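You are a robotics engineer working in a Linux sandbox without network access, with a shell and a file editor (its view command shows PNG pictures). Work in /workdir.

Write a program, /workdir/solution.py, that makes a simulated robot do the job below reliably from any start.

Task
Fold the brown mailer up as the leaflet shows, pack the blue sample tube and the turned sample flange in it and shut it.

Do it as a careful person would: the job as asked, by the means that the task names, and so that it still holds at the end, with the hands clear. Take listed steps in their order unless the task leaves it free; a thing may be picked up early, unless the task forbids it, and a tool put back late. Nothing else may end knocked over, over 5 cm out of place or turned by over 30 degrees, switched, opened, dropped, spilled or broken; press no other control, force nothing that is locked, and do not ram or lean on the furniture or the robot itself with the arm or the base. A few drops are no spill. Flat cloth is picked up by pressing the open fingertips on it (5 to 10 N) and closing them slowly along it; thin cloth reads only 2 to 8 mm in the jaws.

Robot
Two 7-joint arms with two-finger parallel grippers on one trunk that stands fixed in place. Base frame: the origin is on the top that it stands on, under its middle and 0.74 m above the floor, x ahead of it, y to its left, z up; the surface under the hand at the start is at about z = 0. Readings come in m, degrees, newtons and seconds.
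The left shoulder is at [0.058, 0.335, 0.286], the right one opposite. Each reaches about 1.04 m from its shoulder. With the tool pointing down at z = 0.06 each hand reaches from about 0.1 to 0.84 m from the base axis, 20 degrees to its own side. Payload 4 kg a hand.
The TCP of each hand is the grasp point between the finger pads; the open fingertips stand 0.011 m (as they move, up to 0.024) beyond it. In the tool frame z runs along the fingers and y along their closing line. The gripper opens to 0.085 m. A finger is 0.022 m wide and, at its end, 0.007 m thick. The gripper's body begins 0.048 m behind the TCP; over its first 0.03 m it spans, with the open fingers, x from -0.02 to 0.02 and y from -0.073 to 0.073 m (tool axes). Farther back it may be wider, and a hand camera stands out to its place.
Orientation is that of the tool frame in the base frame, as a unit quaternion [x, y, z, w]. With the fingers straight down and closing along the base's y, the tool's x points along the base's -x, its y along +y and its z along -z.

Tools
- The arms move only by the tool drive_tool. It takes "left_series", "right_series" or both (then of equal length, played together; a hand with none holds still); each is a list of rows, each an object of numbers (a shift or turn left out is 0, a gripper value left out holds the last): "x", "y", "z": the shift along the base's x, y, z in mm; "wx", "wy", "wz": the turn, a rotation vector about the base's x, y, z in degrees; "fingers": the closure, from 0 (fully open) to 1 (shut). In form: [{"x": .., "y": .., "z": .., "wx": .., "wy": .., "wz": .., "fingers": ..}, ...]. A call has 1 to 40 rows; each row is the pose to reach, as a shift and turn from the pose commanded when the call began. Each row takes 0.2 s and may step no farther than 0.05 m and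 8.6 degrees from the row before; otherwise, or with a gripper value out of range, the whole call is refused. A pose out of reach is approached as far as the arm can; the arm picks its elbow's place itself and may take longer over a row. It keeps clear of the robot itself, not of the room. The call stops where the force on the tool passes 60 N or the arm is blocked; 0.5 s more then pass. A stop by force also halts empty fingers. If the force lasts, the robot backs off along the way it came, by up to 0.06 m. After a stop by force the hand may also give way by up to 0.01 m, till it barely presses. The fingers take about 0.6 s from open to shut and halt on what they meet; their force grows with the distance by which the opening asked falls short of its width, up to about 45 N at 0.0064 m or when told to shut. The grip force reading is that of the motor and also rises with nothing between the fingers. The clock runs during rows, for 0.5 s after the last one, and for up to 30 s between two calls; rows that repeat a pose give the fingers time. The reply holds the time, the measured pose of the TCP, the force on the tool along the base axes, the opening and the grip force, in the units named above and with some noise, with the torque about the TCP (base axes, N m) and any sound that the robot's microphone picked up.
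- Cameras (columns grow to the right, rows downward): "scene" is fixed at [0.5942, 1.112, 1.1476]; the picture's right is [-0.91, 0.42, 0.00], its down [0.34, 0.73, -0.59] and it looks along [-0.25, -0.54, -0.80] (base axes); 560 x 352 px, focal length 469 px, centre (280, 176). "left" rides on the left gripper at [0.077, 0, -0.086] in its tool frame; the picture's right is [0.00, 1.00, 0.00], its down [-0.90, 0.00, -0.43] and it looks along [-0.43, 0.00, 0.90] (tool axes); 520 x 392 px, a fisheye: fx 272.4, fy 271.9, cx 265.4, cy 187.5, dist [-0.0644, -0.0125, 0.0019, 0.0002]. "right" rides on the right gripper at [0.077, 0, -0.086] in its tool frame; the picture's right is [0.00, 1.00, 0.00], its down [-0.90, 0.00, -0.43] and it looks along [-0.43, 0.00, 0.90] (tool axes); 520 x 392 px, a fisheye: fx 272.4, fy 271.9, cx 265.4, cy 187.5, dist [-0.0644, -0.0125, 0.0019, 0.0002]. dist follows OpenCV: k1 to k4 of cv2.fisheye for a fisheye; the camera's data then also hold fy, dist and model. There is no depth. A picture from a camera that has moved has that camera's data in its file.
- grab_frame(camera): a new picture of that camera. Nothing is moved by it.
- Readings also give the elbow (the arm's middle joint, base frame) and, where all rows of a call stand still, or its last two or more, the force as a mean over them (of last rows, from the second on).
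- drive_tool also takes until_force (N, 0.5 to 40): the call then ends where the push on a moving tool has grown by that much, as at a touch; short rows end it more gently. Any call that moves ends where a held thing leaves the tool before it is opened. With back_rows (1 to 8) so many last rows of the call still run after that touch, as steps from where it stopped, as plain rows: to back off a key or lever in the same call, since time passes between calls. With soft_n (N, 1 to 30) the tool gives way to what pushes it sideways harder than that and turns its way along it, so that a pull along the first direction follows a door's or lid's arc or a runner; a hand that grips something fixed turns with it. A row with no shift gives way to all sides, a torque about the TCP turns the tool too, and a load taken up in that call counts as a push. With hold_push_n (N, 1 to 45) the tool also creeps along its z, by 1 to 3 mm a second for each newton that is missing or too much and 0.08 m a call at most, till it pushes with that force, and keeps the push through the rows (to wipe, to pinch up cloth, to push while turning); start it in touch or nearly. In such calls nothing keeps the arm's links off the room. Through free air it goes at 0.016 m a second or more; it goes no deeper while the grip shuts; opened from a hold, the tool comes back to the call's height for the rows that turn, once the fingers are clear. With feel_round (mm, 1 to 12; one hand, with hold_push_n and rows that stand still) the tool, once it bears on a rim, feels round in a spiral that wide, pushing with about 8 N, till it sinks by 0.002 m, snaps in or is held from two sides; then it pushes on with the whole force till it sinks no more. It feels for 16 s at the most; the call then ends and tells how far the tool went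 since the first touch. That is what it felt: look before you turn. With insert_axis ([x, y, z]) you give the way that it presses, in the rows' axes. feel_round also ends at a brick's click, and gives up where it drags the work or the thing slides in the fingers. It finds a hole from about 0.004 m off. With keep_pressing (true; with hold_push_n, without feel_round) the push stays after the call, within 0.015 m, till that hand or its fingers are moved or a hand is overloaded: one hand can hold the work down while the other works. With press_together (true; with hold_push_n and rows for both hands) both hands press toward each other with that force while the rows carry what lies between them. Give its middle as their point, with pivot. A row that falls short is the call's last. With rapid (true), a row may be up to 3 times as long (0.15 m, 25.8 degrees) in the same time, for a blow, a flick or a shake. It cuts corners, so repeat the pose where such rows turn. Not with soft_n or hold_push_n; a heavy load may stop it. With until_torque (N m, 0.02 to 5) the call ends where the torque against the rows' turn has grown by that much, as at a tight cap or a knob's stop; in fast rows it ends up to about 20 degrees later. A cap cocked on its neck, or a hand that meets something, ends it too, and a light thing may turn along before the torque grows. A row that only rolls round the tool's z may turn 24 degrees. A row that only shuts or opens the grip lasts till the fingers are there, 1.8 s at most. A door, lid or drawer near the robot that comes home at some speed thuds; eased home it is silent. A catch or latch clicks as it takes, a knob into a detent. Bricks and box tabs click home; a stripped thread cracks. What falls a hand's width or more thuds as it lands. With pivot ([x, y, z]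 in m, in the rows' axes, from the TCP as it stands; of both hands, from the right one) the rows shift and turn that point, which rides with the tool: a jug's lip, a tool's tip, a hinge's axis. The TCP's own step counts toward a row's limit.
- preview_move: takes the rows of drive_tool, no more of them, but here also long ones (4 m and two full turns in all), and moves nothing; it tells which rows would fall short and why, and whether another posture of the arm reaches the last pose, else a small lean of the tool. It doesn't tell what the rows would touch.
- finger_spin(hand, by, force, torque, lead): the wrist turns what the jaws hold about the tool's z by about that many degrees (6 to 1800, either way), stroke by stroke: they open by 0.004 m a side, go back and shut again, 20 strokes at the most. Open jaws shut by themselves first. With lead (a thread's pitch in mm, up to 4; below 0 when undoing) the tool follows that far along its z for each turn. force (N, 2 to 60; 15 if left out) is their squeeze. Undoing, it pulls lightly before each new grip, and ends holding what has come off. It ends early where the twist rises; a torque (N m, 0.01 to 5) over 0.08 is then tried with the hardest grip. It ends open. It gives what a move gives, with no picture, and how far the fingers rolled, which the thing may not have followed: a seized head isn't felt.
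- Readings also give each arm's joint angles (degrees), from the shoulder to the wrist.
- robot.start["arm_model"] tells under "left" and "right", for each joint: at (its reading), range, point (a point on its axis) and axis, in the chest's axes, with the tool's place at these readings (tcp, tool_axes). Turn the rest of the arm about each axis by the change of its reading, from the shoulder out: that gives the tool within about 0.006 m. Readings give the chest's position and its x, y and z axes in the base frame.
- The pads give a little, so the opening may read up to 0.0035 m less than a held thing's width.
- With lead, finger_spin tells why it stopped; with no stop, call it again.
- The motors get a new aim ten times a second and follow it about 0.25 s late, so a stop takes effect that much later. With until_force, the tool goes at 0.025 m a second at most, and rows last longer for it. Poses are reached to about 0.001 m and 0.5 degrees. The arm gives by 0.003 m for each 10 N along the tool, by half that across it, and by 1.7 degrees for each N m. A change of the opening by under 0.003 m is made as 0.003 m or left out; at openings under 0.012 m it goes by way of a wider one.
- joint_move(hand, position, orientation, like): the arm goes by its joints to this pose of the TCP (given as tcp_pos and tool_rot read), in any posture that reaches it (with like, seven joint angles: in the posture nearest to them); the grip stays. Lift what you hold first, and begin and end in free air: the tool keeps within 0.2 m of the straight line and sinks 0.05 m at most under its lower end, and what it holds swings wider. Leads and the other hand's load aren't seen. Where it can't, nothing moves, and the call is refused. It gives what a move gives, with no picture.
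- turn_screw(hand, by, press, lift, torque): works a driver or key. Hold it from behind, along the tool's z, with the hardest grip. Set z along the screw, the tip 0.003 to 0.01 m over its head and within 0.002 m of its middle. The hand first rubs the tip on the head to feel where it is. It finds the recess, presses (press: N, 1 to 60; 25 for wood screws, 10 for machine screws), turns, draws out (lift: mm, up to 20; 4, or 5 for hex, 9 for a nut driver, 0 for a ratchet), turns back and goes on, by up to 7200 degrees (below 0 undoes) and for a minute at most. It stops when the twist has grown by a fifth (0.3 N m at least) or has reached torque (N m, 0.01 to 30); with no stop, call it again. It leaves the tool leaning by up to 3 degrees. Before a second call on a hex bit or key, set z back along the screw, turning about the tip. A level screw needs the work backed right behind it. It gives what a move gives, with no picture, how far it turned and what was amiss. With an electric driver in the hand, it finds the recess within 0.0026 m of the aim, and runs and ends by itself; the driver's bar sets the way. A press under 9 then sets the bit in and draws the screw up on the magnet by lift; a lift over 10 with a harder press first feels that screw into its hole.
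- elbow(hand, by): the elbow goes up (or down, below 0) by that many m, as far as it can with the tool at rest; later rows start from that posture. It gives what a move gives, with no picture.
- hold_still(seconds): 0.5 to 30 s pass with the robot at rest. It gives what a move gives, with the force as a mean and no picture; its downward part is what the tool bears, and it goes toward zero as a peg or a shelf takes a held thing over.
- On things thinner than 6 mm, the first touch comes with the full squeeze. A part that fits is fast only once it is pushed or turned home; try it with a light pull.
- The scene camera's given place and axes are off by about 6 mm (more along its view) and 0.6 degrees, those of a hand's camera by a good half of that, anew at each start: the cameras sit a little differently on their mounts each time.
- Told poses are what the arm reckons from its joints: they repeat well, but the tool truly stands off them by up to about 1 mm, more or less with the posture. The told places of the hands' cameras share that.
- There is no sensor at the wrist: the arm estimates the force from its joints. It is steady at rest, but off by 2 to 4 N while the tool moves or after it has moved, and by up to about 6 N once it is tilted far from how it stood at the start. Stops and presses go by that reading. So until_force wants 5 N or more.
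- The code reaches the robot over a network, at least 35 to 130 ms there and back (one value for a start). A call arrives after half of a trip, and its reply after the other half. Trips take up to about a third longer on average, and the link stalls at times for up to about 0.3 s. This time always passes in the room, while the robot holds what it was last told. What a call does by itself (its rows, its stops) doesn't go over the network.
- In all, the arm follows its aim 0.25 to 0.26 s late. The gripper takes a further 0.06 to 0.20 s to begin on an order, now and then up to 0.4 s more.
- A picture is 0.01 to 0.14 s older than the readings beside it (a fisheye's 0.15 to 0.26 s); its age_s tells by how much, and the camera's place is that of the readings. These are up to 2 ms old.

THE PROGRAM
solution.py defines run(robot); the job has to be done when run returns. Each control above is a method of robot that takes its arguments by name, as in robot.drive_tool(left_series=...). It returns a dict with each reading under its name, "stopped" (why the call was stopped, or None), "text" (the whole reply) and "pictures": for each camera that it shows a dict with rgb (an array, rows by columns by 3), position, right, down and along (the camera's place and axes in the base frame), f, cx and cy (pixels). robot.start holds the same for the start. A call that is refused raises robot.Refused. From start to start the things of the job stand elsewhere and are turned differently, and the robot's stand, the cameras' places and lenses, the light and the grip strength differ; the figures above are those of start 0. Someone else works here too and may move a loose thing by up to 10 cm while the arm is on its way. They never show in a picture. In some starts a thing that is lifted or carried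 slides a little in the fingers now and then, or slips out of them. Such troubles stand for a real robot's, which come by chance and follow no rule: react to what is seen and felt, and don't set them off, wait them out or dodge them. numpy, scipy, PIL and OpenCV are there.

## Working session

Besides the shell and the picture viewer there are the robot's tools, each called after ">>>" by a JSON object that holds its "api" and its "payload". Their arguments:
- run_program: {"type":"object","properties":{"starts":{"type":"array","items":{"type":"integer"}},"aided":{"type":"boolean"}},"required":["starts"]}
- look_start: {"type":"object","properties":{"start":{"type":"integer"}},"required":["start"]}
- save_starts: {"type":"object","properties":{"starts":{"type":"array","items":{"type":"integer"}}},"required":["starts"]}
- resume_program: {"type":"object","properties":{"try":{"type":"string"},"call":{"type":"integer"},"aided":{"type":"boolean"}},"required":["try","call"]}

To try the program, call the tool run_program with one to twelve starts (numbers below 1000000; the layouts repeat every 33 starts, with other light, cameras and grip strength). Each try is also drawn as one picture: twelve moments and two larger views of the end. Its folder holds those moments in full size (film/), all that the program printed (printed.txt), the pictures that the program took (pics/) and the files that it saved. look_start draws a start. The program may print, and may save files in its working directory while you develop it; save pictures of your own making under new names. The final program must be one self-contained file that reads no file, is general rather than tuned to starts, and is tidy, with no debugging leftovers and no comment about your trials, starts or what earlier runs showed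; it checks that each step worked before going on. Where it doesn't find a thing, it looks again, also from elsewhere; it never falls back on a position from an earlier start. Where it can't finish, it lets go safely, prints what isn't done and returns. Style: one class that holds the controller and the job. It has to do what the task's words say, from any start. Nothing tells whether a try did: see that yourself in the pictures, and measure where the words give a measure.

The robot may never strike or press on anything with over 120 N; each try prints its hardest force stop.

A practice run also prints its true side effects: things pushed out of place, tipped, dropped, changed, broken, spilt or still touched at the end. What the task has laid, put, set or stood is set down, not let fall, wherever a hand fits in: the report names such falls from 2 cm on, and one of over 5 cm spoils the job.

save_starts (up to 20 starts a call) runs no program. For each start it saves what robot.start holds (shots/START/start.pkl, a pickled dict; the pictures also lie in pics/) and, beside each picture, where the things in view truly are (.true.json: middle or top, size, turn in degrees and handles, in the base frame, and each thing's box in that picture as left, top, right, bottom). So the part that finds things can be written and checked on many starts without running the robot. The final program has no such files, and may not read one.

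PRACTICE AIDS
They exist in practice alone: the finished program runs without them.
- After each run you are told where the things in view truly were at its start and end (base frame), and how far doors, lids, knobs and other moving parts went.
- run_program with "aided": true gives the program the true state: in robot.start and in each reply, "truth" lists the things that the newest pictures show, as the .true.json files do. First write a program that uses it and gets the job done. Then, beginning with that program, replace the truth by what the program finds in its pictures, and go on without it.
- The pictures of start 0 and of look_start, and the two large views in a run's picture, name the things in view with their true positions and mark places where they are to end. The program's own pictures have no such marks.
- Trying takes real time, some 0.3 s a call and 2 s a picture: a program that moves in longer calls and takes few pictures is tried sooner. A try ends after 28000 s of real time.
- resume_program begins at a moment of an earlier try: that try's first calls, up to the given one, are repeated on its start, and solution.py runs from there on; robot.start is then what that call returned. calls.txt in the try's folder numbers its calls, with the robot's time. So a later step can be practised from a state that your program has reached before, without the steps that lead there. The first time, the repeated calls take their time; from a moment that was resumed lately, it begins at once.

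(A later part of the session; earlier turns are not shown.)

View /workdir/v/a.png

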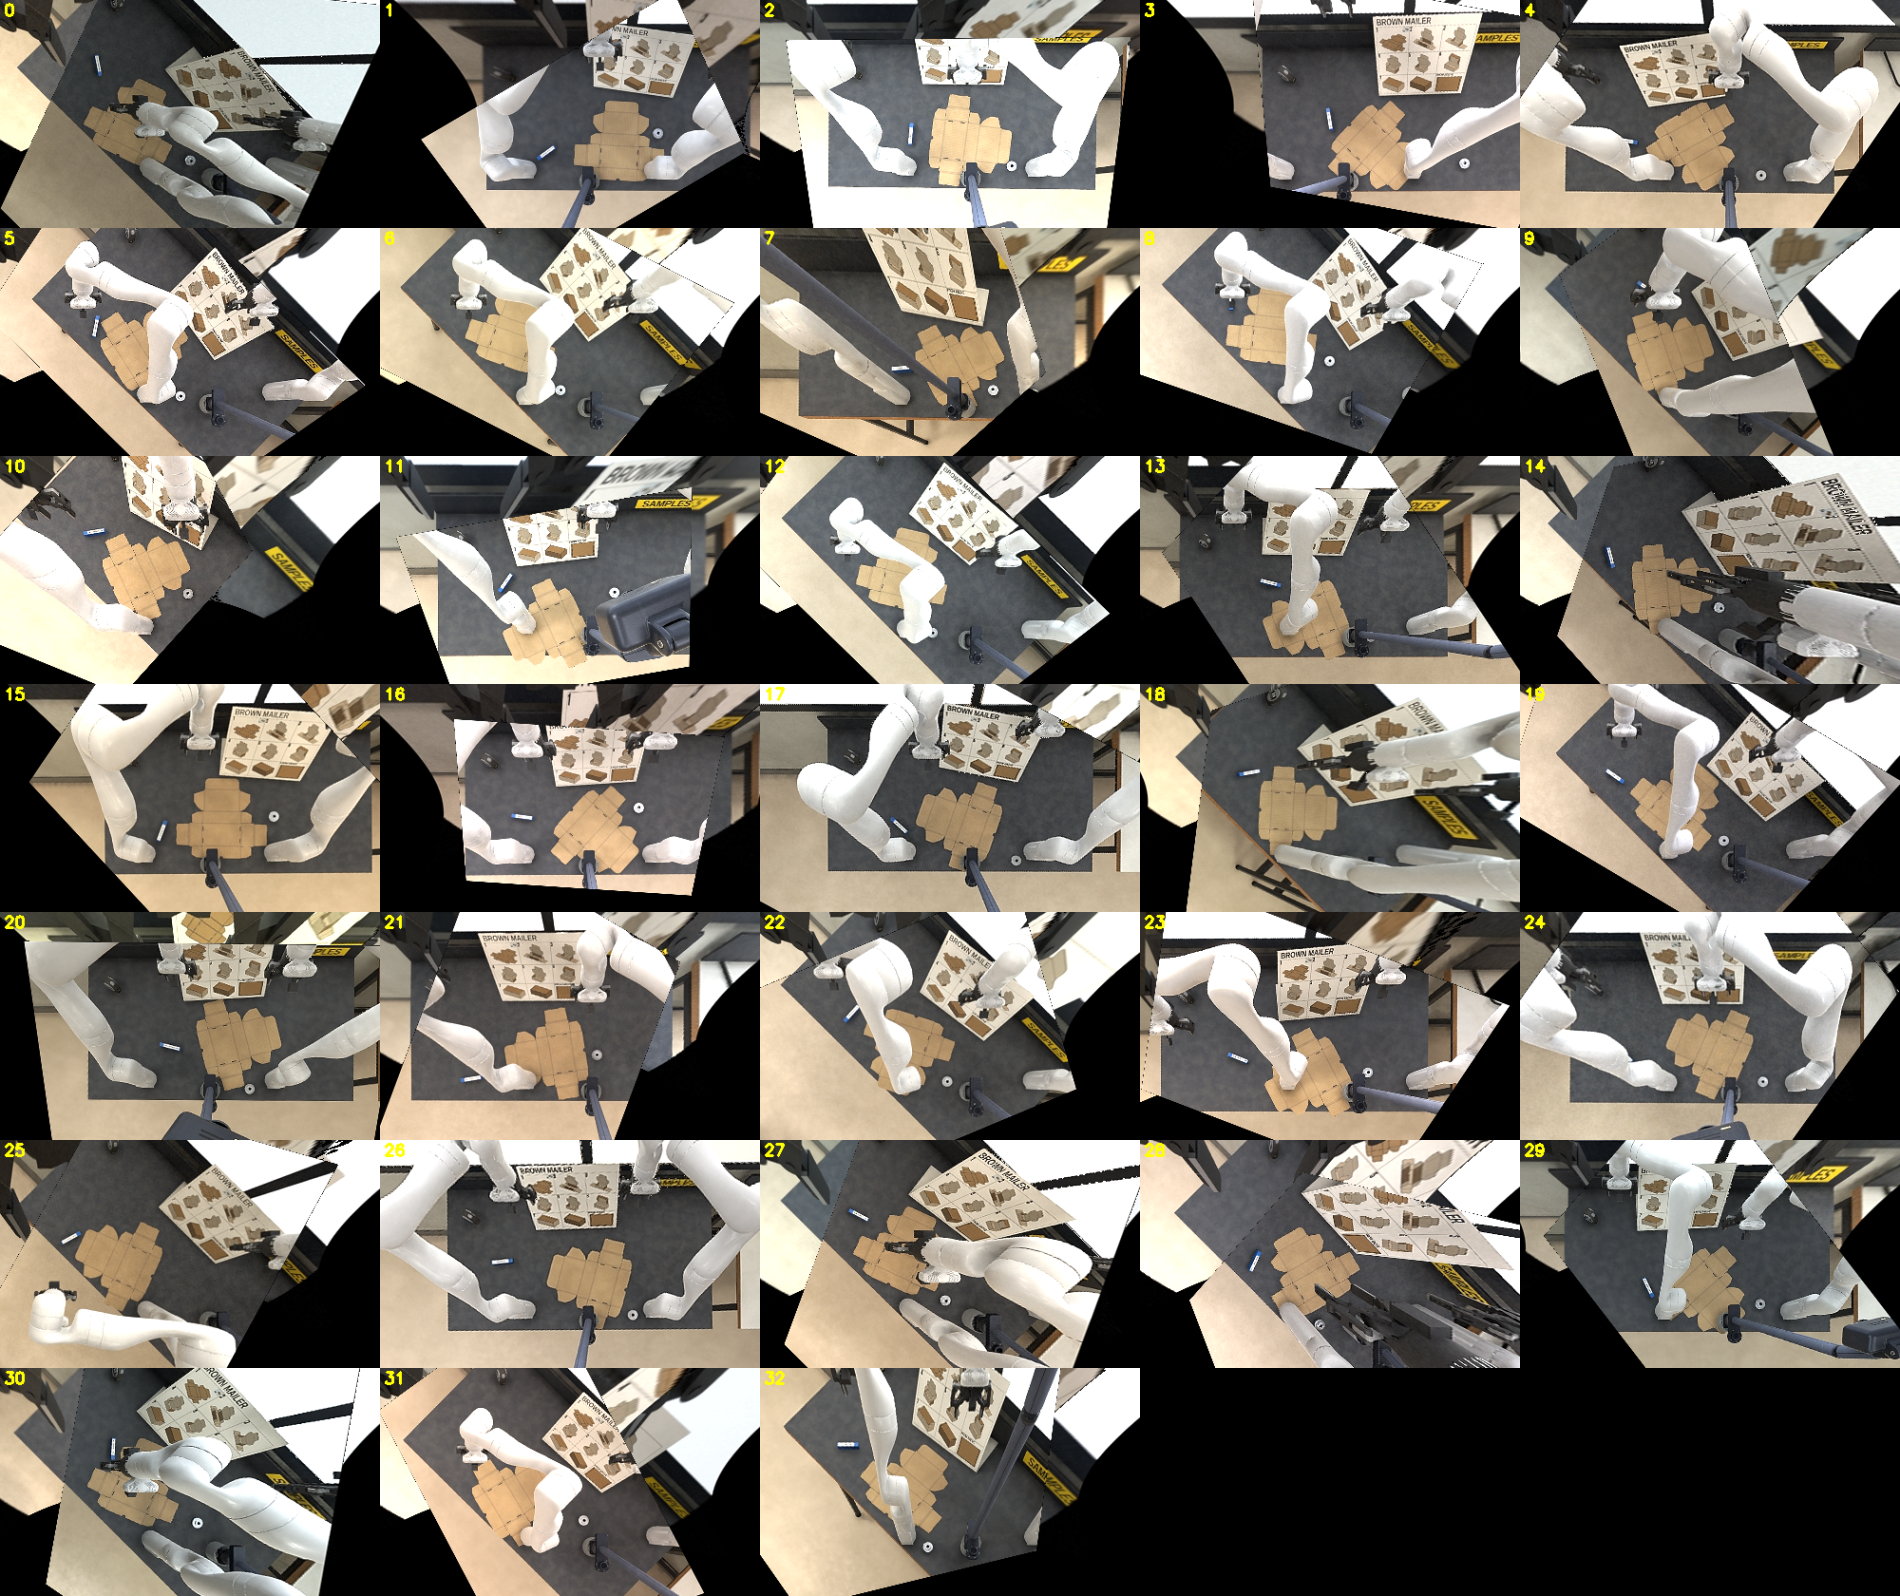

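```bash
cd /workdir; ls; ls src runs
```

```text
base.py
cam.py
job.py
kin.py
lay.py
mont.py
pics
runs
shots
solution.py
src
start0
t0.py
t1.py
tbl.py
v
runs:
003_start2
004_start20
005_start20
006_start20
007_start20
008_start20
009_start20
010_start20

src:
a_head.py
b_arm.py
c_fold.py
```

```bash
cd /workdir; cat src/a_head.py
```

```text
"""Fold a roll-end mailer from its flat blank, pack a tube and a flange in it and shut it.

World lengths are in metres. Everything about the mailer is in millimetres in its own frame:
the origin is on the table under the middle of its floor, x runs along the front wall and
y points to the lid. Angles are in degrees unless they are joint angles.
"""
from collections import namedtuple

import cv2
import numpy as np
from scipy import ndimage, optimize, sparse
from scipy.sparse.csgraph import dijkstra
from scipy.spatial import cKDTree
from scipy.spatial.transform import Rotation

HANDS = ("left", "right")
OTHER = {"left": "right", "right": "left"}
UP = np.array([0.0, 0.0, 1.0])
OPEN = 85.0  # widest gap of the fingers, mm
CARD = 3.0  # thickness of the card, mm

# A fingertip pose in the mailer's frame. pace is in mm per row, then is what follows on arrival.
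Key = namedtuple("Key", "tip rot gap pace then", defaults=(0.0, 20.0, None))
# One two-handed fold: the working hand's keys, the mailer's shapes on the way, where the
# other hand may hold it and how hard.
Fold = namedtuple("Fold", "name keys shapes holds force")


class Failed(Exception):
    """A step did not work."""


def mirrored(points):
    return [(-x, y) for x, y in reversed(points)]


def blank_panels():
    """name: (parent, point on the crease, crease axis, outline on the flat blank)."""
    notch = [(10 * np.cos(a), -121.5 + 10 * np.sin(a)) for a in np.linspace(np.pi, 0, 5)]
    tuck = [(86, 236.4), (86, 273), (84, 281), (80, 287), (74, 291), (66, 293)]
    panels = {
        "floor": (None, (0, 0), (1, 0), [(-103.2, -59), (103.2, -59), (103.2, 59), (-103.2, 59)]),
        "front": ("floor", (0, -59), (-1, 0),
                  [(-100, -59), (-100, -121.5)] + notch + [(100, -121.5), (100, -59)]),
        "back": ("floor", (0, 59), (1, 0), [(-100, 59), (100, 59), (100, 122), (-100, 122)]),
        "lid": ("back", (0, 122), (1, 0), [(-92, 122), (92, 122), (92, 236.4), (-92, 236.4)]),
        "tuck": ("lid", (0, 236.4), (1, 0), tuck + mirrored(tuck)),
    }
    ear = [(100, 61), (150, 61), (152, 64), (152, 103), (127, 117), (100, 119)]
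    inner = [(173.1, -55.5), (235, -53), (235, 53), (173.1, 55.5)]
    wing = [(92, 123), (100, 124.5), (110, 129), (120, 137), (130, 149), (143, 170), (143, 210), (92, 229)]
    for side, mark in ((1, "+"), (-1, "-")):
        for name, parent, crease, outline in (
                ("front ear", "front", 100, [(x, -y) for x, y in reversed(ear)]),
                ("back ear", "back", 100, ear),
                ("outer", "floor", 103.2, [(103.2, -59), (166.3, -59), (166.3, 59), (103.2, 59)]),
                ("top", "outer" + mark, 166.3, [(166.3, -56), (173.1, -56), (173.1, 56), (166.3, 56)]),
                ("inner", "top" + mark, 173.1, inner),
                ("wing", "lid", 92, wing)):
            panels[name + mark] = (parent, (side * crease, 0), (0, -side),
                                   outline if side > 0 else mirrored(outline))
    return {name: (parent, np.array([*point, CARD / 2]), np.array([*axis, 0.0]), np.array(outline, float))
            for name, (parent, point, axis, outline) in panels.items()}


PANELS = blank_panels()


def unit(vector):
    vector = np.asarray(vector, float)
    return vector / np.linalg.norm(vector, axis=-1, keepdims=True)


def turn(axis, degrees):
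    return Rotation.from_rotvec(np.asarray(axis, float) * np.radians(degrees)).as_matrix()


def spin(angle, first=0, second=1):
    """Rotation matrices that turn one coordinate axis toward another by angles in radians."""
    angle = np.asarray(angle, float)
    rot = np.zeros(angle.shape + (3, 3)) + np.eye(3)
    rot[..., first, first] = rot[..., second, second] = np.cos(angle)
    rot[..., second, first] = np.sin(angle)
    rot[..., first, second] = -np.sin(angle)
    return rot


def wrap(angle):
    return (angle + np.pi) % (2 * np.pi) - np.pi


def heading(degrees):
    return np.array([np.cos(np.radians(degrees)), np.sin(np.radians(degrees))])


def attitude(camera, lean=(0, 0)):
    """Tool axes with the fingers down, the camera to one side and the wrist leaning toward x and y."""
    along = -unit([*np.tan(np.radians(lean)), 1.0])
    side = np.array([*camera, 0.0])
    side = unit(side - along * (side @ along))
    return np.column_stack([side, np.cross(along, side), along])


def tip_reach(gap):
    """How far the fingertips stand beyond the TCP at a gap, both in mm."""
    return np.sqrt(57.5 ** 2 - (np.asarray(gap) / 2 - 5.7) ** 2) - 33.0


def panel_frames(shape):
    """Rotation and shift that take each panel from the flat blank to a shape (crease angles by name)."""
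    frames = {None: (np.eye(3), np.zeros(3))}
    for name, (parent, point, axis, _) in PANELS.items():
        rot, shift = frames[parent]
        bend = turn(axis, shape.get(name, 0.0))
        frames[name] = (rot @ bend, shift + rot @ (point - bend @ point))
    return frames


def rim_points(outline, spacing):
    """Evenly spaced points round an outline, and its outward normals there."""
    points, normals = [], []
    for start, end in zip(outline, np.roll(outline, -1, axis=0)):
        count = max(1, round(np.linalg.norm(end - start) / spacing))
        points.append(start + np.outer((np.arange(count) + 0.5) / count, end - start))
        normals.append(np.tile(unit([end[1] - start[1], start[0] - end[0]]), (count, 1)))
    return np.vstack(points), np.vstack(normals)


def card_points(shape, spacing, filled=True):
    """Points on the mailer in a shape, in its own frame, in metres."""
    frames, cloud = panel_frames(shape), []
    for name, (_, _, _, outline) in PANELS.items():
        flat = np.vstack([outline, rim_points(outline, spacing)[0]])
        if filled:
            low, high = outline.min(0), outline.max(0)
            grid = np.mgrid[low[0]:high[0]:spacing, low[1]:high[1]:spacing].reshape(2, -1).T
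            contour = outline.astype(np.float32)
            flat = np.vstack([flat] + [p for p in grid if cv2.pointPolygonTest(contour, tuple(p), False) > 0])
        rot, shift = frames[name]
        cloud.append(np.column_stack([flat, np.full(len(flat), CARD / 2)]) @ rot.T + shift)
    cloud = np.vstack(cloud)
    return cloud[np.unique(np.round(cloud / (0.6 * spacing)), axis=0, return_index=True)[1]] / 1000


def hand_balls(gap):
    """Spheres that cover a hand: centres in the tool frame and radii, in metres."""
    tip = float(tip_reach(gap))
    balls = [(0, side * y, z, r) for side in (1, -1) for y, z, r in (
        (gap / 2 + 4, tip - 10, 11), (gap / 2 + 7, tip - 29, 14), (gap / 2 + 14, tip - 49, 19),
        (42 + gap / 8, -62, 21))]
    balls += [(0, 0, -80, 36), (0, 0, -115, 42), (0, 0, -160, 44), (0, 0, -210, 45), (0, 0, -260, 46),
              (0, 0, -309, 56), (76, 0, -102, 27), (52, 24, -176, 28), (52, -24, -176, 28)]
    balls = np.array(balls) / 1000
    return balls[:, :3], balls[:, 3]


def placed(pose, points):
    """Points of a thing's own frame in the world, for one pose (x, y, yaw) or many."""
    pose = np.asarray(pose, float)
    return points @ np.swapaxes(spin(pose[..., 2]), -1, -2) + (pose * [1, 1, 0])[..., None, :]


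def local(pose, points):
    """World points in the frame of a thing at a pose (x, y, yaw)."""
    return (points - np.array([pose[0], pose[1], 0.0])) @ spin(pose[2])


def tool_pose(pose, key):
    """TCP position and tool axes in the world for a key, with the mailer at one pose or many."""
    tcp = (np.asarray(key.tip, float) - key.rot[:, 2] * tip_reach(key.gap)) / 1000
    return placed(pose, tcp[None])[..., 0, :], spin(np.asarray(pose)[..., 2]) @ key.rot


def ball_gap(first, first_radii, second, second_radii):
    """Least distance between two sets of spheres."""
    square = ((first ** 2).sum(-1)[..., :, None] + (second ** 2).sum(-1)[..., None, :]
              - 2 * first @ np.swapaxes(second, -1, -2))
    return (np.sqrt(np.maximum(square, 0)) - first_radii[:, None] - second_radii).min((-1, -2))
```

```bash
cd /workdir; cat src/b_arm.py
```

```text
class MailerJob:
    """The controller of the two arms and the job that they do."""

    def __init__(self, robot):
        self.robot = robot
        self.reading = robot.start
        self.random = np.random.default_rng(0)
        self.aim = {hand: self.measured(hand) for hand in HANDS}
        self.gap = {hand: OPEN for hand in HANDS}
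        self.shoulder, self.links = {}, {}
        for hand in HANDS:
            model = robot.start["arm_model"][hand]
            points = np.array(model["point"] + [model["tcp"]]) + robot.start["chest position"]
            self.shoulder[hand] = np.array([points[0, 0], points[0, 1], points[1, 2]])
            self.links[hand] = np.linalg.norm(np.diff(points[1::2], axis=0), axis=1)
        self.table = None  # pose of the table top
        self.leaflet = None  # pose of the leaflet's stand
        self.clutter = []  # (x, y, radius) of small things that must stay as they are
        self.items = {}  # poses of the things to pack that still lie on the table
        self.pose = None  # pose of the mailer
        self.shape = {}  # its crease angles
        self.sounds = []

    # ---- Arm model: the elbow stays above the line from shoulder to wrist.

    def measured(self, hand):
        return (np.array(self.reading[hand + "_tcp_pos"], float),
                Rotation.from_quat(self.reading[hand + "_tool_rot"]).as_matrix())

    def joints(self, hand, position, rot):
        """Six joint angles that reach tool poses, and the slack left to reach and joint limits."""
        upper, fore, tool = self.links[hand]
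        wrist = position - tool * rot[..., 2] - self.shoulder[hand]
        distance = np.linalg.norm(wrist, axis=-1)
        pan = np.arctan2(wrist[..., 1], wrist[..., 0])
        bend = np.arccos(np.clip((distance ** 2 - upper ** 2 - fore ** 2) / (2 * upper * fore), -1, 1))
        lift = (np.arccos(wrist[..., 2] / distance)
                - np.arctan2(fore * np.sin(bend), upper + fore * np.cos(bend)))
        rest = np.swapaxes(spin(pan) @ spin(lift + bend, 2, 0), -1, -2) @ (rot * [-1, -1, 1])
        angles = np.stack([pan, lift, bend, np.arctan2(rest[..., 1, 2], rest[..., 0, 2]),
                           np.arccos(np.clip(rest[..., 2, 2], -1, 1)),
                           np.arctan2(rest[..., 2, 1], -rest[..., 2, 0])], axis=-1)
        return angles, np.minimum(self.joint_slack(angles), np.minimum(distance - 0.25, 0.722 - distance))

    @staticmethod
    def joint_slack(angles):
        low, high = np.radians([[-165, -40, 10, -140, 14, -170], [165, 100, 146, 140, 113, 170]])
        return (np.minimum(angles - low, high - angles) * [0.3, 0.3, 1.0, 0.3, 0.3, 0.2]).min(-1)

    def forward(self, hand, angles):
        """TCP position, tool axes and elbow for six joint angles."""
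        upper, fore, tool = self.links[hand]
        pan, lift, bend, twist, flex, roll = np.moveaxis(angles, -1, 0)
        elbow = self.shoulder[hand] + upper * (spin(pan) @ spin(lift, 2, 0))[..., 2]
        forearm = spin(pan) @ spin(lift + bend, 2, 0)
        rot = forearm @ spin(twist) @ spin(flex, 2, 0) @ spin(roll) * [-1, -1, 1]
        return elbow + fore * forearm[..., 2] + tool * rot[..., 2], rot, elbow

    def arm_balls(self, hand, position, rot, elbow, gap):
        """Spheres that cover the hand, the forearm and the upper arm."""
        centres, radii = hand_balls(gap)
        wrist = position - self.links[hand][2] * rot[..., 2]
        limbs = [wrist + (elbow - wrist) * share for share in (0.25, 0.5, 0.75, 1.0)]
        limbs += [elbow + (self.shoulder[hand] - elbow) * share for share in (0.2, 0.4, 0.6)]
        return (np.concatenate([position[..., None, :] + centres @ np.swapaxes(rot, -1, -2),
                                np.stack(limbs, axis=-2)], axis=-2),
                np.r_[radii, 0.05, 0.05, 0.055, 0.07, 0.055, 0.055, 0.055])

    def present_balls(self, hand):
        return self.arm_balls(hand, *self.measured(hand), np.array(self.reading[hand + "_elbow"]), self.gap[hand])

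    # ---- Room model

    def room_distance(self, points):
        """Distance of points from the leaflet, the window behind the table and small things."""
        along, depth, height = np.moveaxis(local(self.leaflet, points), -1, 0)
        profile = np.maximum(np.maximum(0.453 * height - 0.891 * (depth + 0.0965), height - 0.265),
                             0.976 * (depth - 0.0965) + 0.216 * height)
        beyond = np.abs(along) - 0.21
        distance = (np.hypot(np.maximum(profile, 0), np.maximum(beyond, 0))
                    + np.minimum(np.maximum(profile, beyond), 0))
        distance = np.minimum(distance, 0.39 - local(self.table, points)[..., 0])
        for x, y, radius in self.clutter:
            distance = np.minimum(distance, self.post_distance(points, x, y, 0.075) - radius)
        return distance

    @staticmethod
    def post_distance(points, x, y, height):
        return np.sqrt((points[..., 0] - x) ** 2 + (points[..., 1] - y) ** 2
                       + np.maximum(points[..., 2] - height, 0) ** 2)

    def trunk_distance(self, points):
        """Distance of points from the camera mast and the columns of the arms."""
        distance = np.minimum(self.post_distance(points, -0.015, 0, 1.0) - 0.04,
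                              self.post_distance(points, 0.015, 0, 0.08) - 0.07)
        for x, y, z in self.shoulder.values():
            distance = np.minimum(distance, self.post_distance(points, x, y, z) - 0.06)
        return distance

    def item_distance(self, points):
        """Distance of points from the things to pack."""
        distance = np.ones(points.shape[:-1])
        for name, pose in self.items.items():
            half, radius = {"tube": (0.048, 0.013), "flange": (0.0, 0.027)}[name]
            x, y, z = np.moveaxis(local(pose, points), -1, 0)
            distance = np.minimum(distance, np.sqrt(np.maximum(np.abs(x) - half, 0) ** 2 + y ** 2
                                                    + np.maximum(z - 0.01, 0) ** 2) - radius)
        return distance

    def table_margin(self, points):
        """How far points lie inside the table's edges."""
        return ([0.4, 0.7] - np.abs(local(self.table, points)[..., :2])).min(-1)

    def arm_clearance(self, balls, radii):
        """Clearance of an arm's spheres from the room and the trunk."""
        return np.minimum((self.room_distance(balls) - radii).min(-1),
                          (self.trunk_distance(balls[..., :-3, :]) - radii[:-3]).min(-1))

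    def reach(self, hand, position, rot, gap):
        """Joint angles, slack and spheres of an arm at tool poses."""
        angles, slack = self.joints(hand, position, rot)
        balls, radii = self.arm_balls(hand, position, rot, self.forward(hand, angles)[2], gap)
        return angles, np.minimum(slack, self.arm_clearance(balls, radii) - 0.01), balls, radii

    # ---- Motion

    def call(self, control, **arguments):
        try:
            self.reading = getattr(self.robot, control)(**arguments)
        except self.robot.Refused as refusal:
            raise Failed(f"the robot refused a move ({refusal})") from refusal
        self.sounds += [line for line in self.reading["text"].splitlines() if "click" in line.lower()]
        return self.reading

    def drive(self, ways, **options):
        """Lead hands through lists of (position, axes, gap, metres per row); False if stopped short."""
        rows = {hand: [] for hand in ways}
        last = dict(self.aim)
        gaps = dict(self.gap)
        for goals in zip(*ways.values()):
            turns = [Rotation.from_matrix(goal[1] @ last[hand][1].T).as_rotvec()
                     for hand, goal in zip(ways, goals)]
            count = max(max(np.linalg.norm(goal[0] - last[hand][0]) / goal[3], np.linalg.norm(rotvec) / 0.145)
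                        for hand, goal, rotvec in zip(ways, goals, turns))
            count = max(1, int(np.ceil(count - 1e-6)))
            for hand, (position, rot, gap, _), rotvec in zip(ways, goals, turns):
                start, start_rot = last[hand]
                for share in np.arange(1, count + 1) / count:
                    rows[hand].append((start + (position - start) * share,
                                       Rotation.from_rotvec(rotvec * share).as_matrix() @ start_rot,
                                       gaps[hand] + (gap - gaps[hand]) * share))
                last[hand], gaps[hand] = (position, rot), gap
        while any(rows.values()):
            size = min(self.chunk_size(hand, rows[hand]) for hand in rows)
            chunk = {hand: rows[hand][:size] for hand in rows}
            rows = {hand: rows[hand][size:] for hand in rows}
            self.call("drive_tool", **options,
                      **{hand + "_series": [self.row(hand, *goal) for goal in chunk[hand]] for hand in chunk})
            for hand, goals in chunk.items():
                self.aim[hand], self.gap[hand] = goals[-1][:2], goals[-1][2]
                if self.reading["stopped"]:
                    self.aim[hand], self.gap[hand] = self.measured(hand), self.opening(hand)
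            if self.reading["stopped"]:
                return False
        return True

    def chunk_size(self, hand, rows):
        """How many rows fit in one call; their turn from its start must stay short of a half turn."""
        for index, (_, rot, _) in enumerate(rows[:40]):
            if np.trace(rot @ self.aim[hand][1].T) < -0.9:
                return index
        return 40

    def row(self, hand, position, rot, gap):
        shift = (position - self.aim[hand][0]) * 1000
        rotvec = Rotation.from_matrix(rot @ self.aim[hand][1].T).as_rotvec(degrees=True)
        values = [*shift, *rotvec, np.clip(1 - gap / OPEN, 0, 1)]
        return dict(zip(("x", "y", "z", "wx", "wy", "wz", "fingers"), map(float, values)))

    def opening(self, hand):
        return self.reading[hand + "_opening"] * 1000

    def force(self, hand):
        return np.array(self.reading[hand + "_wrist_force"], float)

    def move(self, hand, position=None, rot=None, gap=None, pace=0.04, **options):
        goal = (self.aim[hand][0] if position is None else position, self.aim[hand][1] if rot is None else rot,
                self.gap[hand] if gap is None else gap, pace)
        return self.drive({hand: [goal]}, **options)

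    def settle(self, hand):
        """In free air: take up any difference between where the hand is and where it was sent."""
        position, rot = self.aim[hand]
        for _ in range(3):
            found, found_rot = self.measured(hand)
            if np.linalg.norm(found - position) < 0.002 and np.trace(found_rot @ rot.T) > 2.9995:
                return
            self.aim[hand] = (found, found_rot)
            self.move(hand, position, rot)
        self.aim[hand] = self.measured(hand)
        raise Failed(f"the {hand} hand does not get where it is sent")

    def free_space(self, hand, gap, load=0.0):
        """A function that gives the clearance of an arm at joint angles from everything around it."""
        card = cKDTree(placed(self.pose, card_points(self.shape, 12))) if self.pose is not None else None
        other = self.present_balls(OTHER[hand])

        def clearance(angles):
            position, rot, elbow = self.forward(hand, angles)
            balls, radii = self.arm_balls(hand, position, rot, elbow, gap)
            radii = radii + load * (np.arange(len(radii)) % 4 == 0) * (np.arange(len(radii)) < 8)
            near = np.minimum(self.item_distance(balls), balls[..., 2])
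            if card is not None:
                near = np.minimum(near, card.query(balls, distance_upper_bound=0.15)[0])
            return np.minimum.reduce([(near - radii).min(-1), self.arm_clearance(balls, radii) - 0.005,
                                      ball_gap(balls, radii, *other) - 0.015,
                                      self.joint_slack(angles) + 0.02])
        return clearance

    def route(self, hand, goal, clearance):
        """A list of joint angles that leads to a goal with room to spare, or None."""
        start = self.joints(hand, *self.aim[hand])[0]
        roll = np.radians(self.reading[hand + "_joint angles"][6]) * (1 if hand == "left" else -1)
        start[5] = roll + wrap(start[5] - roll)
        ends = np.array([start, goal])
        allowed = np.minimum(clearance(ends) - 0.002, 0.02)
        weight = np.array([0.6, 0.6, 0.5, 0.3, 0.35, 0.1])

        def passable(first, second):
            count = 2 + int(np.abs((second - first) * weight).sum() / 0.012)
            angles = np.linspace(first, second, count)
            away = np.abs((angles[:, None] - ends) * weight).sum(-1)
            return (clearance(angles) >= np.minimum((allowed + 0.1 * away).min(-1), 0.02)).all()

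        def duration(path):
            return (np.abs(np.diff(path, axis=0)) * [1.3, 1.3, 1.3, 1, 1, 1]).max(-1).sum()

        def raised(angles, height):
            position, rot, _ = self.forward(hand, angles)
            lifted = self.joints(hand, position + height * UP, rot)[0]
            return angles + wrap(lifted - angles)

        paths = [np.array([start, raised(start, a), raised(goal, b), goal])
                 for a in (0, 0.05, 0.12, 0.2, 0.3) for b in (0, 0.05, 0.12, 0.2, 0.3)]
        for attempt in range(12):
            for path in sorted(paths, key=duration):
                if all(passable(a, b) for a, b in zip(path, path[1:])):
                    return path
            paths = []
            for _ in range(40):
                first, last = raised(start, self.random.uniform(0, 0.25)), raised(goal, self.random.uniform(0, 0.25))
                via = (first + last) / 2 + self.random.normal(size=6) * [0.4, 0.25, 0.3, 0.3, 0.3, 0.6]
                vias = [via] if attempt % 2 else [np.r_[via[:5], first[5]], np.r_[via[:5], last[5]]]
                paths.append(np.array([start, first, *vias, last, goal]))
        return None

    def travel(self, hand, position, rot, gap=None, load=0.0):
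        """Bring a hand through free air to a pose, moving the other one aside if it is free and in the way."""
        gap = self.gap[hand] if gap is None else gap
        goal = self.joints(hand, position, rot)[0]
        path = self.route(hand, goal, self.free_space(hand, max(gap, self.gap[hand]), load))
        if path is None:
            raise Failed(f"no free way for the {hand} hand")
        way, last = [], self.aim[hand]
        angles = np.vstack([np.linspace(a, b, 2 + int(np.abs(b - a).max() / 0.01))[1:]
                            for a, b in zip(path, path[1:])])
        poses = list(zip(*self.forward(hand, angles)[:2]))
        for this, following in zip(poses, poses[1:]):
            if np.linalg.norm(following[0] - last[0]) > 0.045 or np.trace(following[1] @ last[1].T) < 2.98:
                way.append((*this, gap, 0.049))
                last = this
        if not self.drive({hand: way + [(position, rot, gap, 0.049)]}):
            raise Failed(f"the {hand} hand met something on its way")
        self.settle(hand)

    def rest_pose(self, hand):
        """A pose high up on the hand's own side, clear of the work."""
        side = 1 if hand == "left" else -1
        position = self.shoulder[hand] * [1, 1, 0] + [*(0.36 * heading(55 * side)), 0.3]
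        return position, attitude(heading(55 * side))

    def park(self, hand):
        position, rot = self.rest_pose(hand)
        if np.linalg.norm(self.aim[hand][0] - position) > 0.01:
            roll = np.clip(self.joints(hand, *self.aim[hand])[0][5], -2.0, 2.0)
            self.travel(hand, position, spin(-roll) @ rot)
```

```bash
cd /workdir; cat src/c_fold.py
```

```text
    # ---- The folds

    @staticmethod
    def against(point, normal, rot, length=0.0):
        """Where the shut fingertips stand when they just touch a plane through a point from the normal's side."""
        depth = 11 * abs(normal @ rot[:, 0]) + 8 * abs(normal @ rot[:, 1]) + length * max(normal @ rot[:, 2], 0)
        return point + normal * depth

    def over_bend(self, sign, x, rot, angles):
        """Keys that push the front (-1) or back (+1) wall over by its outer face."""
        keys = []
        for angle in angles:
            cos, sin = heading(angle)
            along, normal = np.array([0, sign * cos, sin]), np.array([0, sign * sin, -cos])
            touch = np.array([x, sign * 59, CARD / 2]) + 48 * along + CARD / 2 * normal
            keys.append(Key(touch - 11 * rot[:, 0] * np.sign(rot[1, 0] * -sign), rot, 0, 10))
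        return keys

    def front_fold(self, shape):
        """Rub the front wall's edge up with a fingertip, then bend the wall past upright till it sets."""
        x, upright = 24, attitude((0, -1))
        keys = [Key((x, -143, 30), upright), Key((x, -143, 0), upright, 0, 10, "touch"),
                Key((x, -122.5, 0), upright, 0, 4)]
        for angle, lean, press in ((10, 0, 10), (20, 0, 10), (30, 4, 9), (40, 10, 8), (48, 15, 6)):
            rot = attitude((0, -1), (0, -lean))
            edge = np.array([x, -59 - 62.5 * heading(angle)[0] + press, 62.5 * heading(angle)[1]])
            keys.append(Key(edge + 11 * rot[:, 0], rot, 0, 4))
        keys += self.over_bend(-1, x, rot, (90, 110, 131))
        keys[-1] = keys[-1]._replace(then="dwell")
        keys += self.over_bend(-1, x, rot, (100,)) + [Key((x, -100, 50), rot), Key((x, -110, 90), rot)]
        return Fold("front wall", keys, [{**shape, "front": a} for a in (0, 50, 90, 131, 78)],
                    self.holds([(0, 15), (-25, 15), (-25, 35), (15, 30)], 70), 32)

    def back_fold(self, shape):
        """Rub the lid's far edge up, plough under it to the back wall and bend that past upright."""
        x, upright = 0, attitude((0, 1))
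        keys = [Key((x, 315, 30), upright), Key((x, 315, 0), upright, 0, 10, "touch"),
                Key((x, 300, 0), upright, 0, 4)]
        for y, z, lean in ((288, 12, 0), (284, 35, 5), (272, 65, 15), (250, 90, 25)):
            rot = attitude((0, 1), (0, lean))
            keys.append(Key(np.array([x, y, z]) + 11 * rot[:, 0], rot, 0, 6))
        keys += [Key((x, 190, 85), rot, 0, 10), Key((x, 120, 60), rot, 0, 10)]
        keys += self.over_bend(1, x, rot, (90, 110, 131))
        keys[-1] = keys[-1]._replace(then="dwell")
        keys += self.over_bend(1, x, rot, (100,)) + [Key((x, 110, 50), rot), Key((x, 160, 70), rot)]
        return Fold("back wall", keys, [{**shape, "back": b, "lid": l} for b, l in ((0, 0), (35, 25), (78, 0))],
                    [Key((hx, -25, CARD), attitude((0, -1), (0, -lean)), 70) for hx in (0,) for lean in (0, 8)], 20)

    def ear_fold(self, shape, side, sign):
        """Swing an ear of the front (-1) or back (+1) wall round, past square, till it sets."""
        wall = "back" if sign > 0 else "front"
        name = f"{wall} ear{'+' if side > 0 else '-'}"
        cos, sin = heading(shape[wall])
        along, inward = np.array([0, sign * cos, sin]), np.array([0, -sign * sin, cos])
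        outward = np.array([side, 0.0, 0.0])
        rot = attitude((side, 0), (side * 15, -20) if sign > 0 else (side * 8, 0))
        root = np.array([side * 100, sign * 59, CARD / 2]) + 26 * along

        def key(angle, radius=40, off=0.0, pace=10):
            cos, sin = heading(angle)
            normal = sin * outward - cos * inward
            touch = root + radius * (cos * outward + sin * inward) + (CARD / 2 + off) * normal
            return Key(self.against(touch, normal, rot, 22), rot, 0, pace)

        keys = [key(0, 85, 8, 20), key(0, 46, 8, 20)]
        keys.insert(0, keys[0]._replace(tip=keys[0].tip + 50 * UP))
        keys += [key(30, 44), key(60), key(90), key(120), key(150)._replace(then="dwell"), key(110), key(70, 42)]
        keys.append(keys[-1]._replace(tip=keys[-1].tip + 60 * UP + 15 * outward, pace=20))
        return Fold(name, keys, [{**shape, name: a} for a in (0, 90, 150, 85)],
                    self.holds([(-side * 35, -5), (-side * 55, -5)], 45), 12)

    def side_fold(self, shape, side):
        """Raise a side wall, roll its inner half over the ears and pinch the two till the tabs click."""
        mark = "+" if side > 0 else "-"

        def key(x, z, gap, lean, pace, then=None):
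            """x and z are those of the pad's end on the finger that is nearer to the middle."""
            rot = attitude((0, -1), (side * lean, 0))
            cos, sin = heading(-lean)
            return Key((side * (x + gap / 2 * cos), -4, z + gap / 2 * sin), rot, gap, pace, then)

        keys = [key(256, 30, 0, 0, 20), key(256, 0, 0, 0, 10, "touch"), key(238, 0, 0, 0, 4),
                key(237, 12, 0, 0, 4), key(231, 30, 0, 8, 5), key(216, 48, 0, 15, 6), key(190, 56, 0, 20, 8),
                key(150, 52, 0, 20, 8), key(110, 50, 0, 20, 8), key(106, 72, 0, 15, 8), key(82, 74, 0, 8, 8),
                key(60, 68, 76, 0, 6), key(58, 50, 78, 0, 6), key(60, 46, 46, 0, 6), key(70, 36, 36, 0, 5),
                key(84, 30, 22, 0, 5), key(100, 28, 0, 0, 5, "pinch"), key(80, 28, 40, 0, 20), key(80, 85, 40, 0, 20)]
        shapes = [{**shape, "outer" + mark: o, "top" + mark: t, "inner" + mark: t}
                  for o, t in ((0, 0), (45, 15), (90, 20), (90, 45), (90, 70), (90, 90))]
        return Fold("side wall" + mark, keys, shapes, self.holds([(-side * 45, -5), (-side * 62, -5)], 45), 20)

    @staticmethod
    def holds(places, gap):
        """Ways to press both fingertips on the mailer's floor, upright ones first."""
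        return [Key((x, y, CARD), attitude(heading(camera), lean * heading(camera)), gap)
                for lean in (0, 15, -15, 28, -28) for x, y in places for camera in range(0, 360, 30)]

    def press(self, hand, force):
        """Lower a hand that hovers just over the card till it presses with about a force."""
        start = self.force(hand)[2]
        self.move(hand, self.aim[hand][0] - (0.008 + force * 0.0003) * UP, pace=0.005)
        for _ in range(3):
            missing = force - (self.force(hand)[2] - start)
            if abs(missing) < 2.5 + 0.1 * force:
                return
            self.move(hand, self.aim[hand][0] - min(missing * 0.00032, 0.005) * UP)
        raise Failed(f"the {hand} hand finds nothing to press on")

    def hover_key(self, key, height):
        """The key raised so that the lowest corner of the fingertips is at a height over it."""
        return key._replace(tip=np.asarray(key.tip) + (height + 11 * abs(key.rot[2, 0])) * UP)

    def take_hold(self, hand, key, force):
        self.travel(hand, *tool_pose(self.pose, self.hover_key(key, 70)), key.gap)
        self.move(hand, tool_pose(self.pose, self.hover_key(key, 8))[0])
        self.press(hand, force)

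    def let_go(self, hand):
        self.drive({hand: [(self.aim[hand][0] + height * UP, self.aim[hand][1], self.gap[hand], pace)
                           for height, pace in ((0.02, 0.01), (0.09, 0.04))]})

    def stroke(self, hand, keys):
        """Lead a hand through keys. After a touch, heights count from the table as it was felt."""
        way, lift = [], 0.0
        for index, key in enumerate(keys):
            position, rot = tool_pose(self.pose, key)
            way.append((position + (lift - 0.002 * (key.then == "touch")) * UP, rot, key.gap, key.pace / 1000))
            if key.then or index == len(keys) - 1:
                if not self.drive({hand: way}):
                    raise Failed(f"the {hand} hand was stopped in a fold")
                way = []
            if key.then == "touch":
                lift = self.measured(hand)[0][2] - position[2] - 0.0003
            elif key.then == "dwell":
                self.call("hold_still", seconds=4.0)
            elif key.then == "pinch":
                self.call("hold_still", seconds=1.0)

    def perform(self, fold, worker, hold):
        self.clear_for(OTHER[worker], hold)
        self.take_hold(OTHER[worker], hold, fold.force)
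        self.travel(worker, *tool_pose(self.pose, fold.keys[0]), fold.keys[0].gap)
        self.stroke(worker, fold.keys[1:])
        self.shape = fold.shapes[-1]
        self.let_go(OTHER[worker])

    def clear_for(self, hand, key):
        """Park the other hand if it is in the way of a key."""
        other = self.present_balls(OTHER[hand])
        for height in (0, 70):
            _, _, balls, radii = self.reach(hand, *tool_pose(self.pose, self.hover_key(key, height)), key.gap)
            if ball_gap(balls, radii, *other) < 0.05:
                self.park(OTHER[hand])
                return

    # ---- Where to do a fold

    def usable_holds(self, fold):
        """The holds that keep clear of the card and of the working hand, with their clearance."""
        cloud = np.vstack([card_points(shape, 8) for shape in fold.shapes])
        card = cKDTree(cloud[cloud[:, 2] > 0.012] if (cloud[:, 2] > 0.012).any() else cloud + UP)

        def balls(key):
            position, rot = tool_pose(np.zeros(3), key)
            centres, radii = hand_balls(key.gap)
            return position + centres @ rot.T, radii

        worker = np.array([balls(key)[0] for key in fold.keys])
        usable = []
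        for hold in fold.holds:
            centres, radii = balls(self.hover_key(hold, 0))
            room = min((card.query(centres + height * UP)[0] - radii).min() for height in (0, 0.03, 0.07))
            room = min(room + 0.008, ball_gap(worker, radii, centres, radii).min() - 0.008)
            if room > 0.01:
                usable.append((hold, room))
        return usable

    def card_slack(self, poses, shapes):
        """Clearance of the mailer in some shapes, at many poses. Flat card passes under the trunk."""
        cloud = np.vstack([card_points(shape, 40, filled=False) for shape in shapes])
        cloud = cloud[np.unique(np.round(cloud / 0.025), axis=0, return_index=True)[1]]
        floor = np.array([[x, y, 0] for x in (-0.1, 0.1) for y in (-0.06, 0.06)])
        slack = self.table_margin(placed(poses, floor)).min(-1) - 0.01
        for part in np.array_split(np.flatnonzero(slack > -0.03), 1 + len(poses) // 4000):
            points = placed(poses[part], cloud)
            slack[part] = np.minimum(slack[part], self.room_distance(points).min(-1))
            if (cloud[:, 2] > 0.004).any():
                slack[part] = np.minimum(slack[part], self.trunk_distance(points[:, cloud[:, 2] > 0.004]).min(-1))
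        return slack

    def fold_slack(self, fold, poses, enough=0.03):
        """For each pose of the mailer: the best slack for a fold, the working hand and the hold that give it."""
        holds = self.usable_holds(fold)
        base = self.card_slack(poses, fold.shapes)
        for key in fold.keys:
            if key.then == "touch":
                base = np.minimum(base, self.table_margin(tool_pose(poses, key)[0]) - 0.015)
        best = np.full(len(poses), -1.0)
        choice = np.zeros((len(poses), 2), int)
        for number, worker in enumerate(HANDS):
            live = np.flatnonzero(base > 0)
            slack, roll, trail = base[live], None, []
            for index, key in enumerate(fold.keys):
                angles, room, balls, radii = self.reach(worker, *tool_pose(poses[live], key), key.gap)
                if roll is not None:
                    room[np.abs(angles[:, 5] - roll) > np.pi] = -1
                if index % 3 == 1 or key.then:
                    trail.append(balls[:, 8:].astype(np.float32))
                keep = np.minimum(slack, room) > 0
                live, slack, roll = live[keep], np.minimum(slack, room)[keep], angles[keep, 5]
                trail = [part[keep] for part in trail]
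            for index, (hold, clear) in enumerate(holds):
                todo = np.flatnonzero(np.minimum(np.minimum(slack, clear), enough) > best[live] + 0.002)
                room = np.minimum(slack[todo], clear)
                for height in (70, 0):
                    _, more, balls, radii = self.reach(
                        OTHER[worker], *tool_pose(poses[live[todo]], self.hover_key(hold, height)), hold.gap)
                    keep = np.minimum(room, more) > np.maximum(best[live[todo]], 0)
                    todo, room, balls = todo[keep], np.minimum(room, more)[keep], balls[keep].astype(np.float32)
                for part in trail:
                    room = np.minimum(room, ball_gap(part[todo], radii[8:], balls[:, 8:], radii[8:]) - 0.008)
                better = room > best[live[todo]]
                best[live[todo[better]]] = room[better]
                choice[live[todo[better]]] = number, index
        return best, [(HANDS[number], holds[index][0]) if slack > 0 else None
                      for slack, (number, index) in zip(best, choice)]
```

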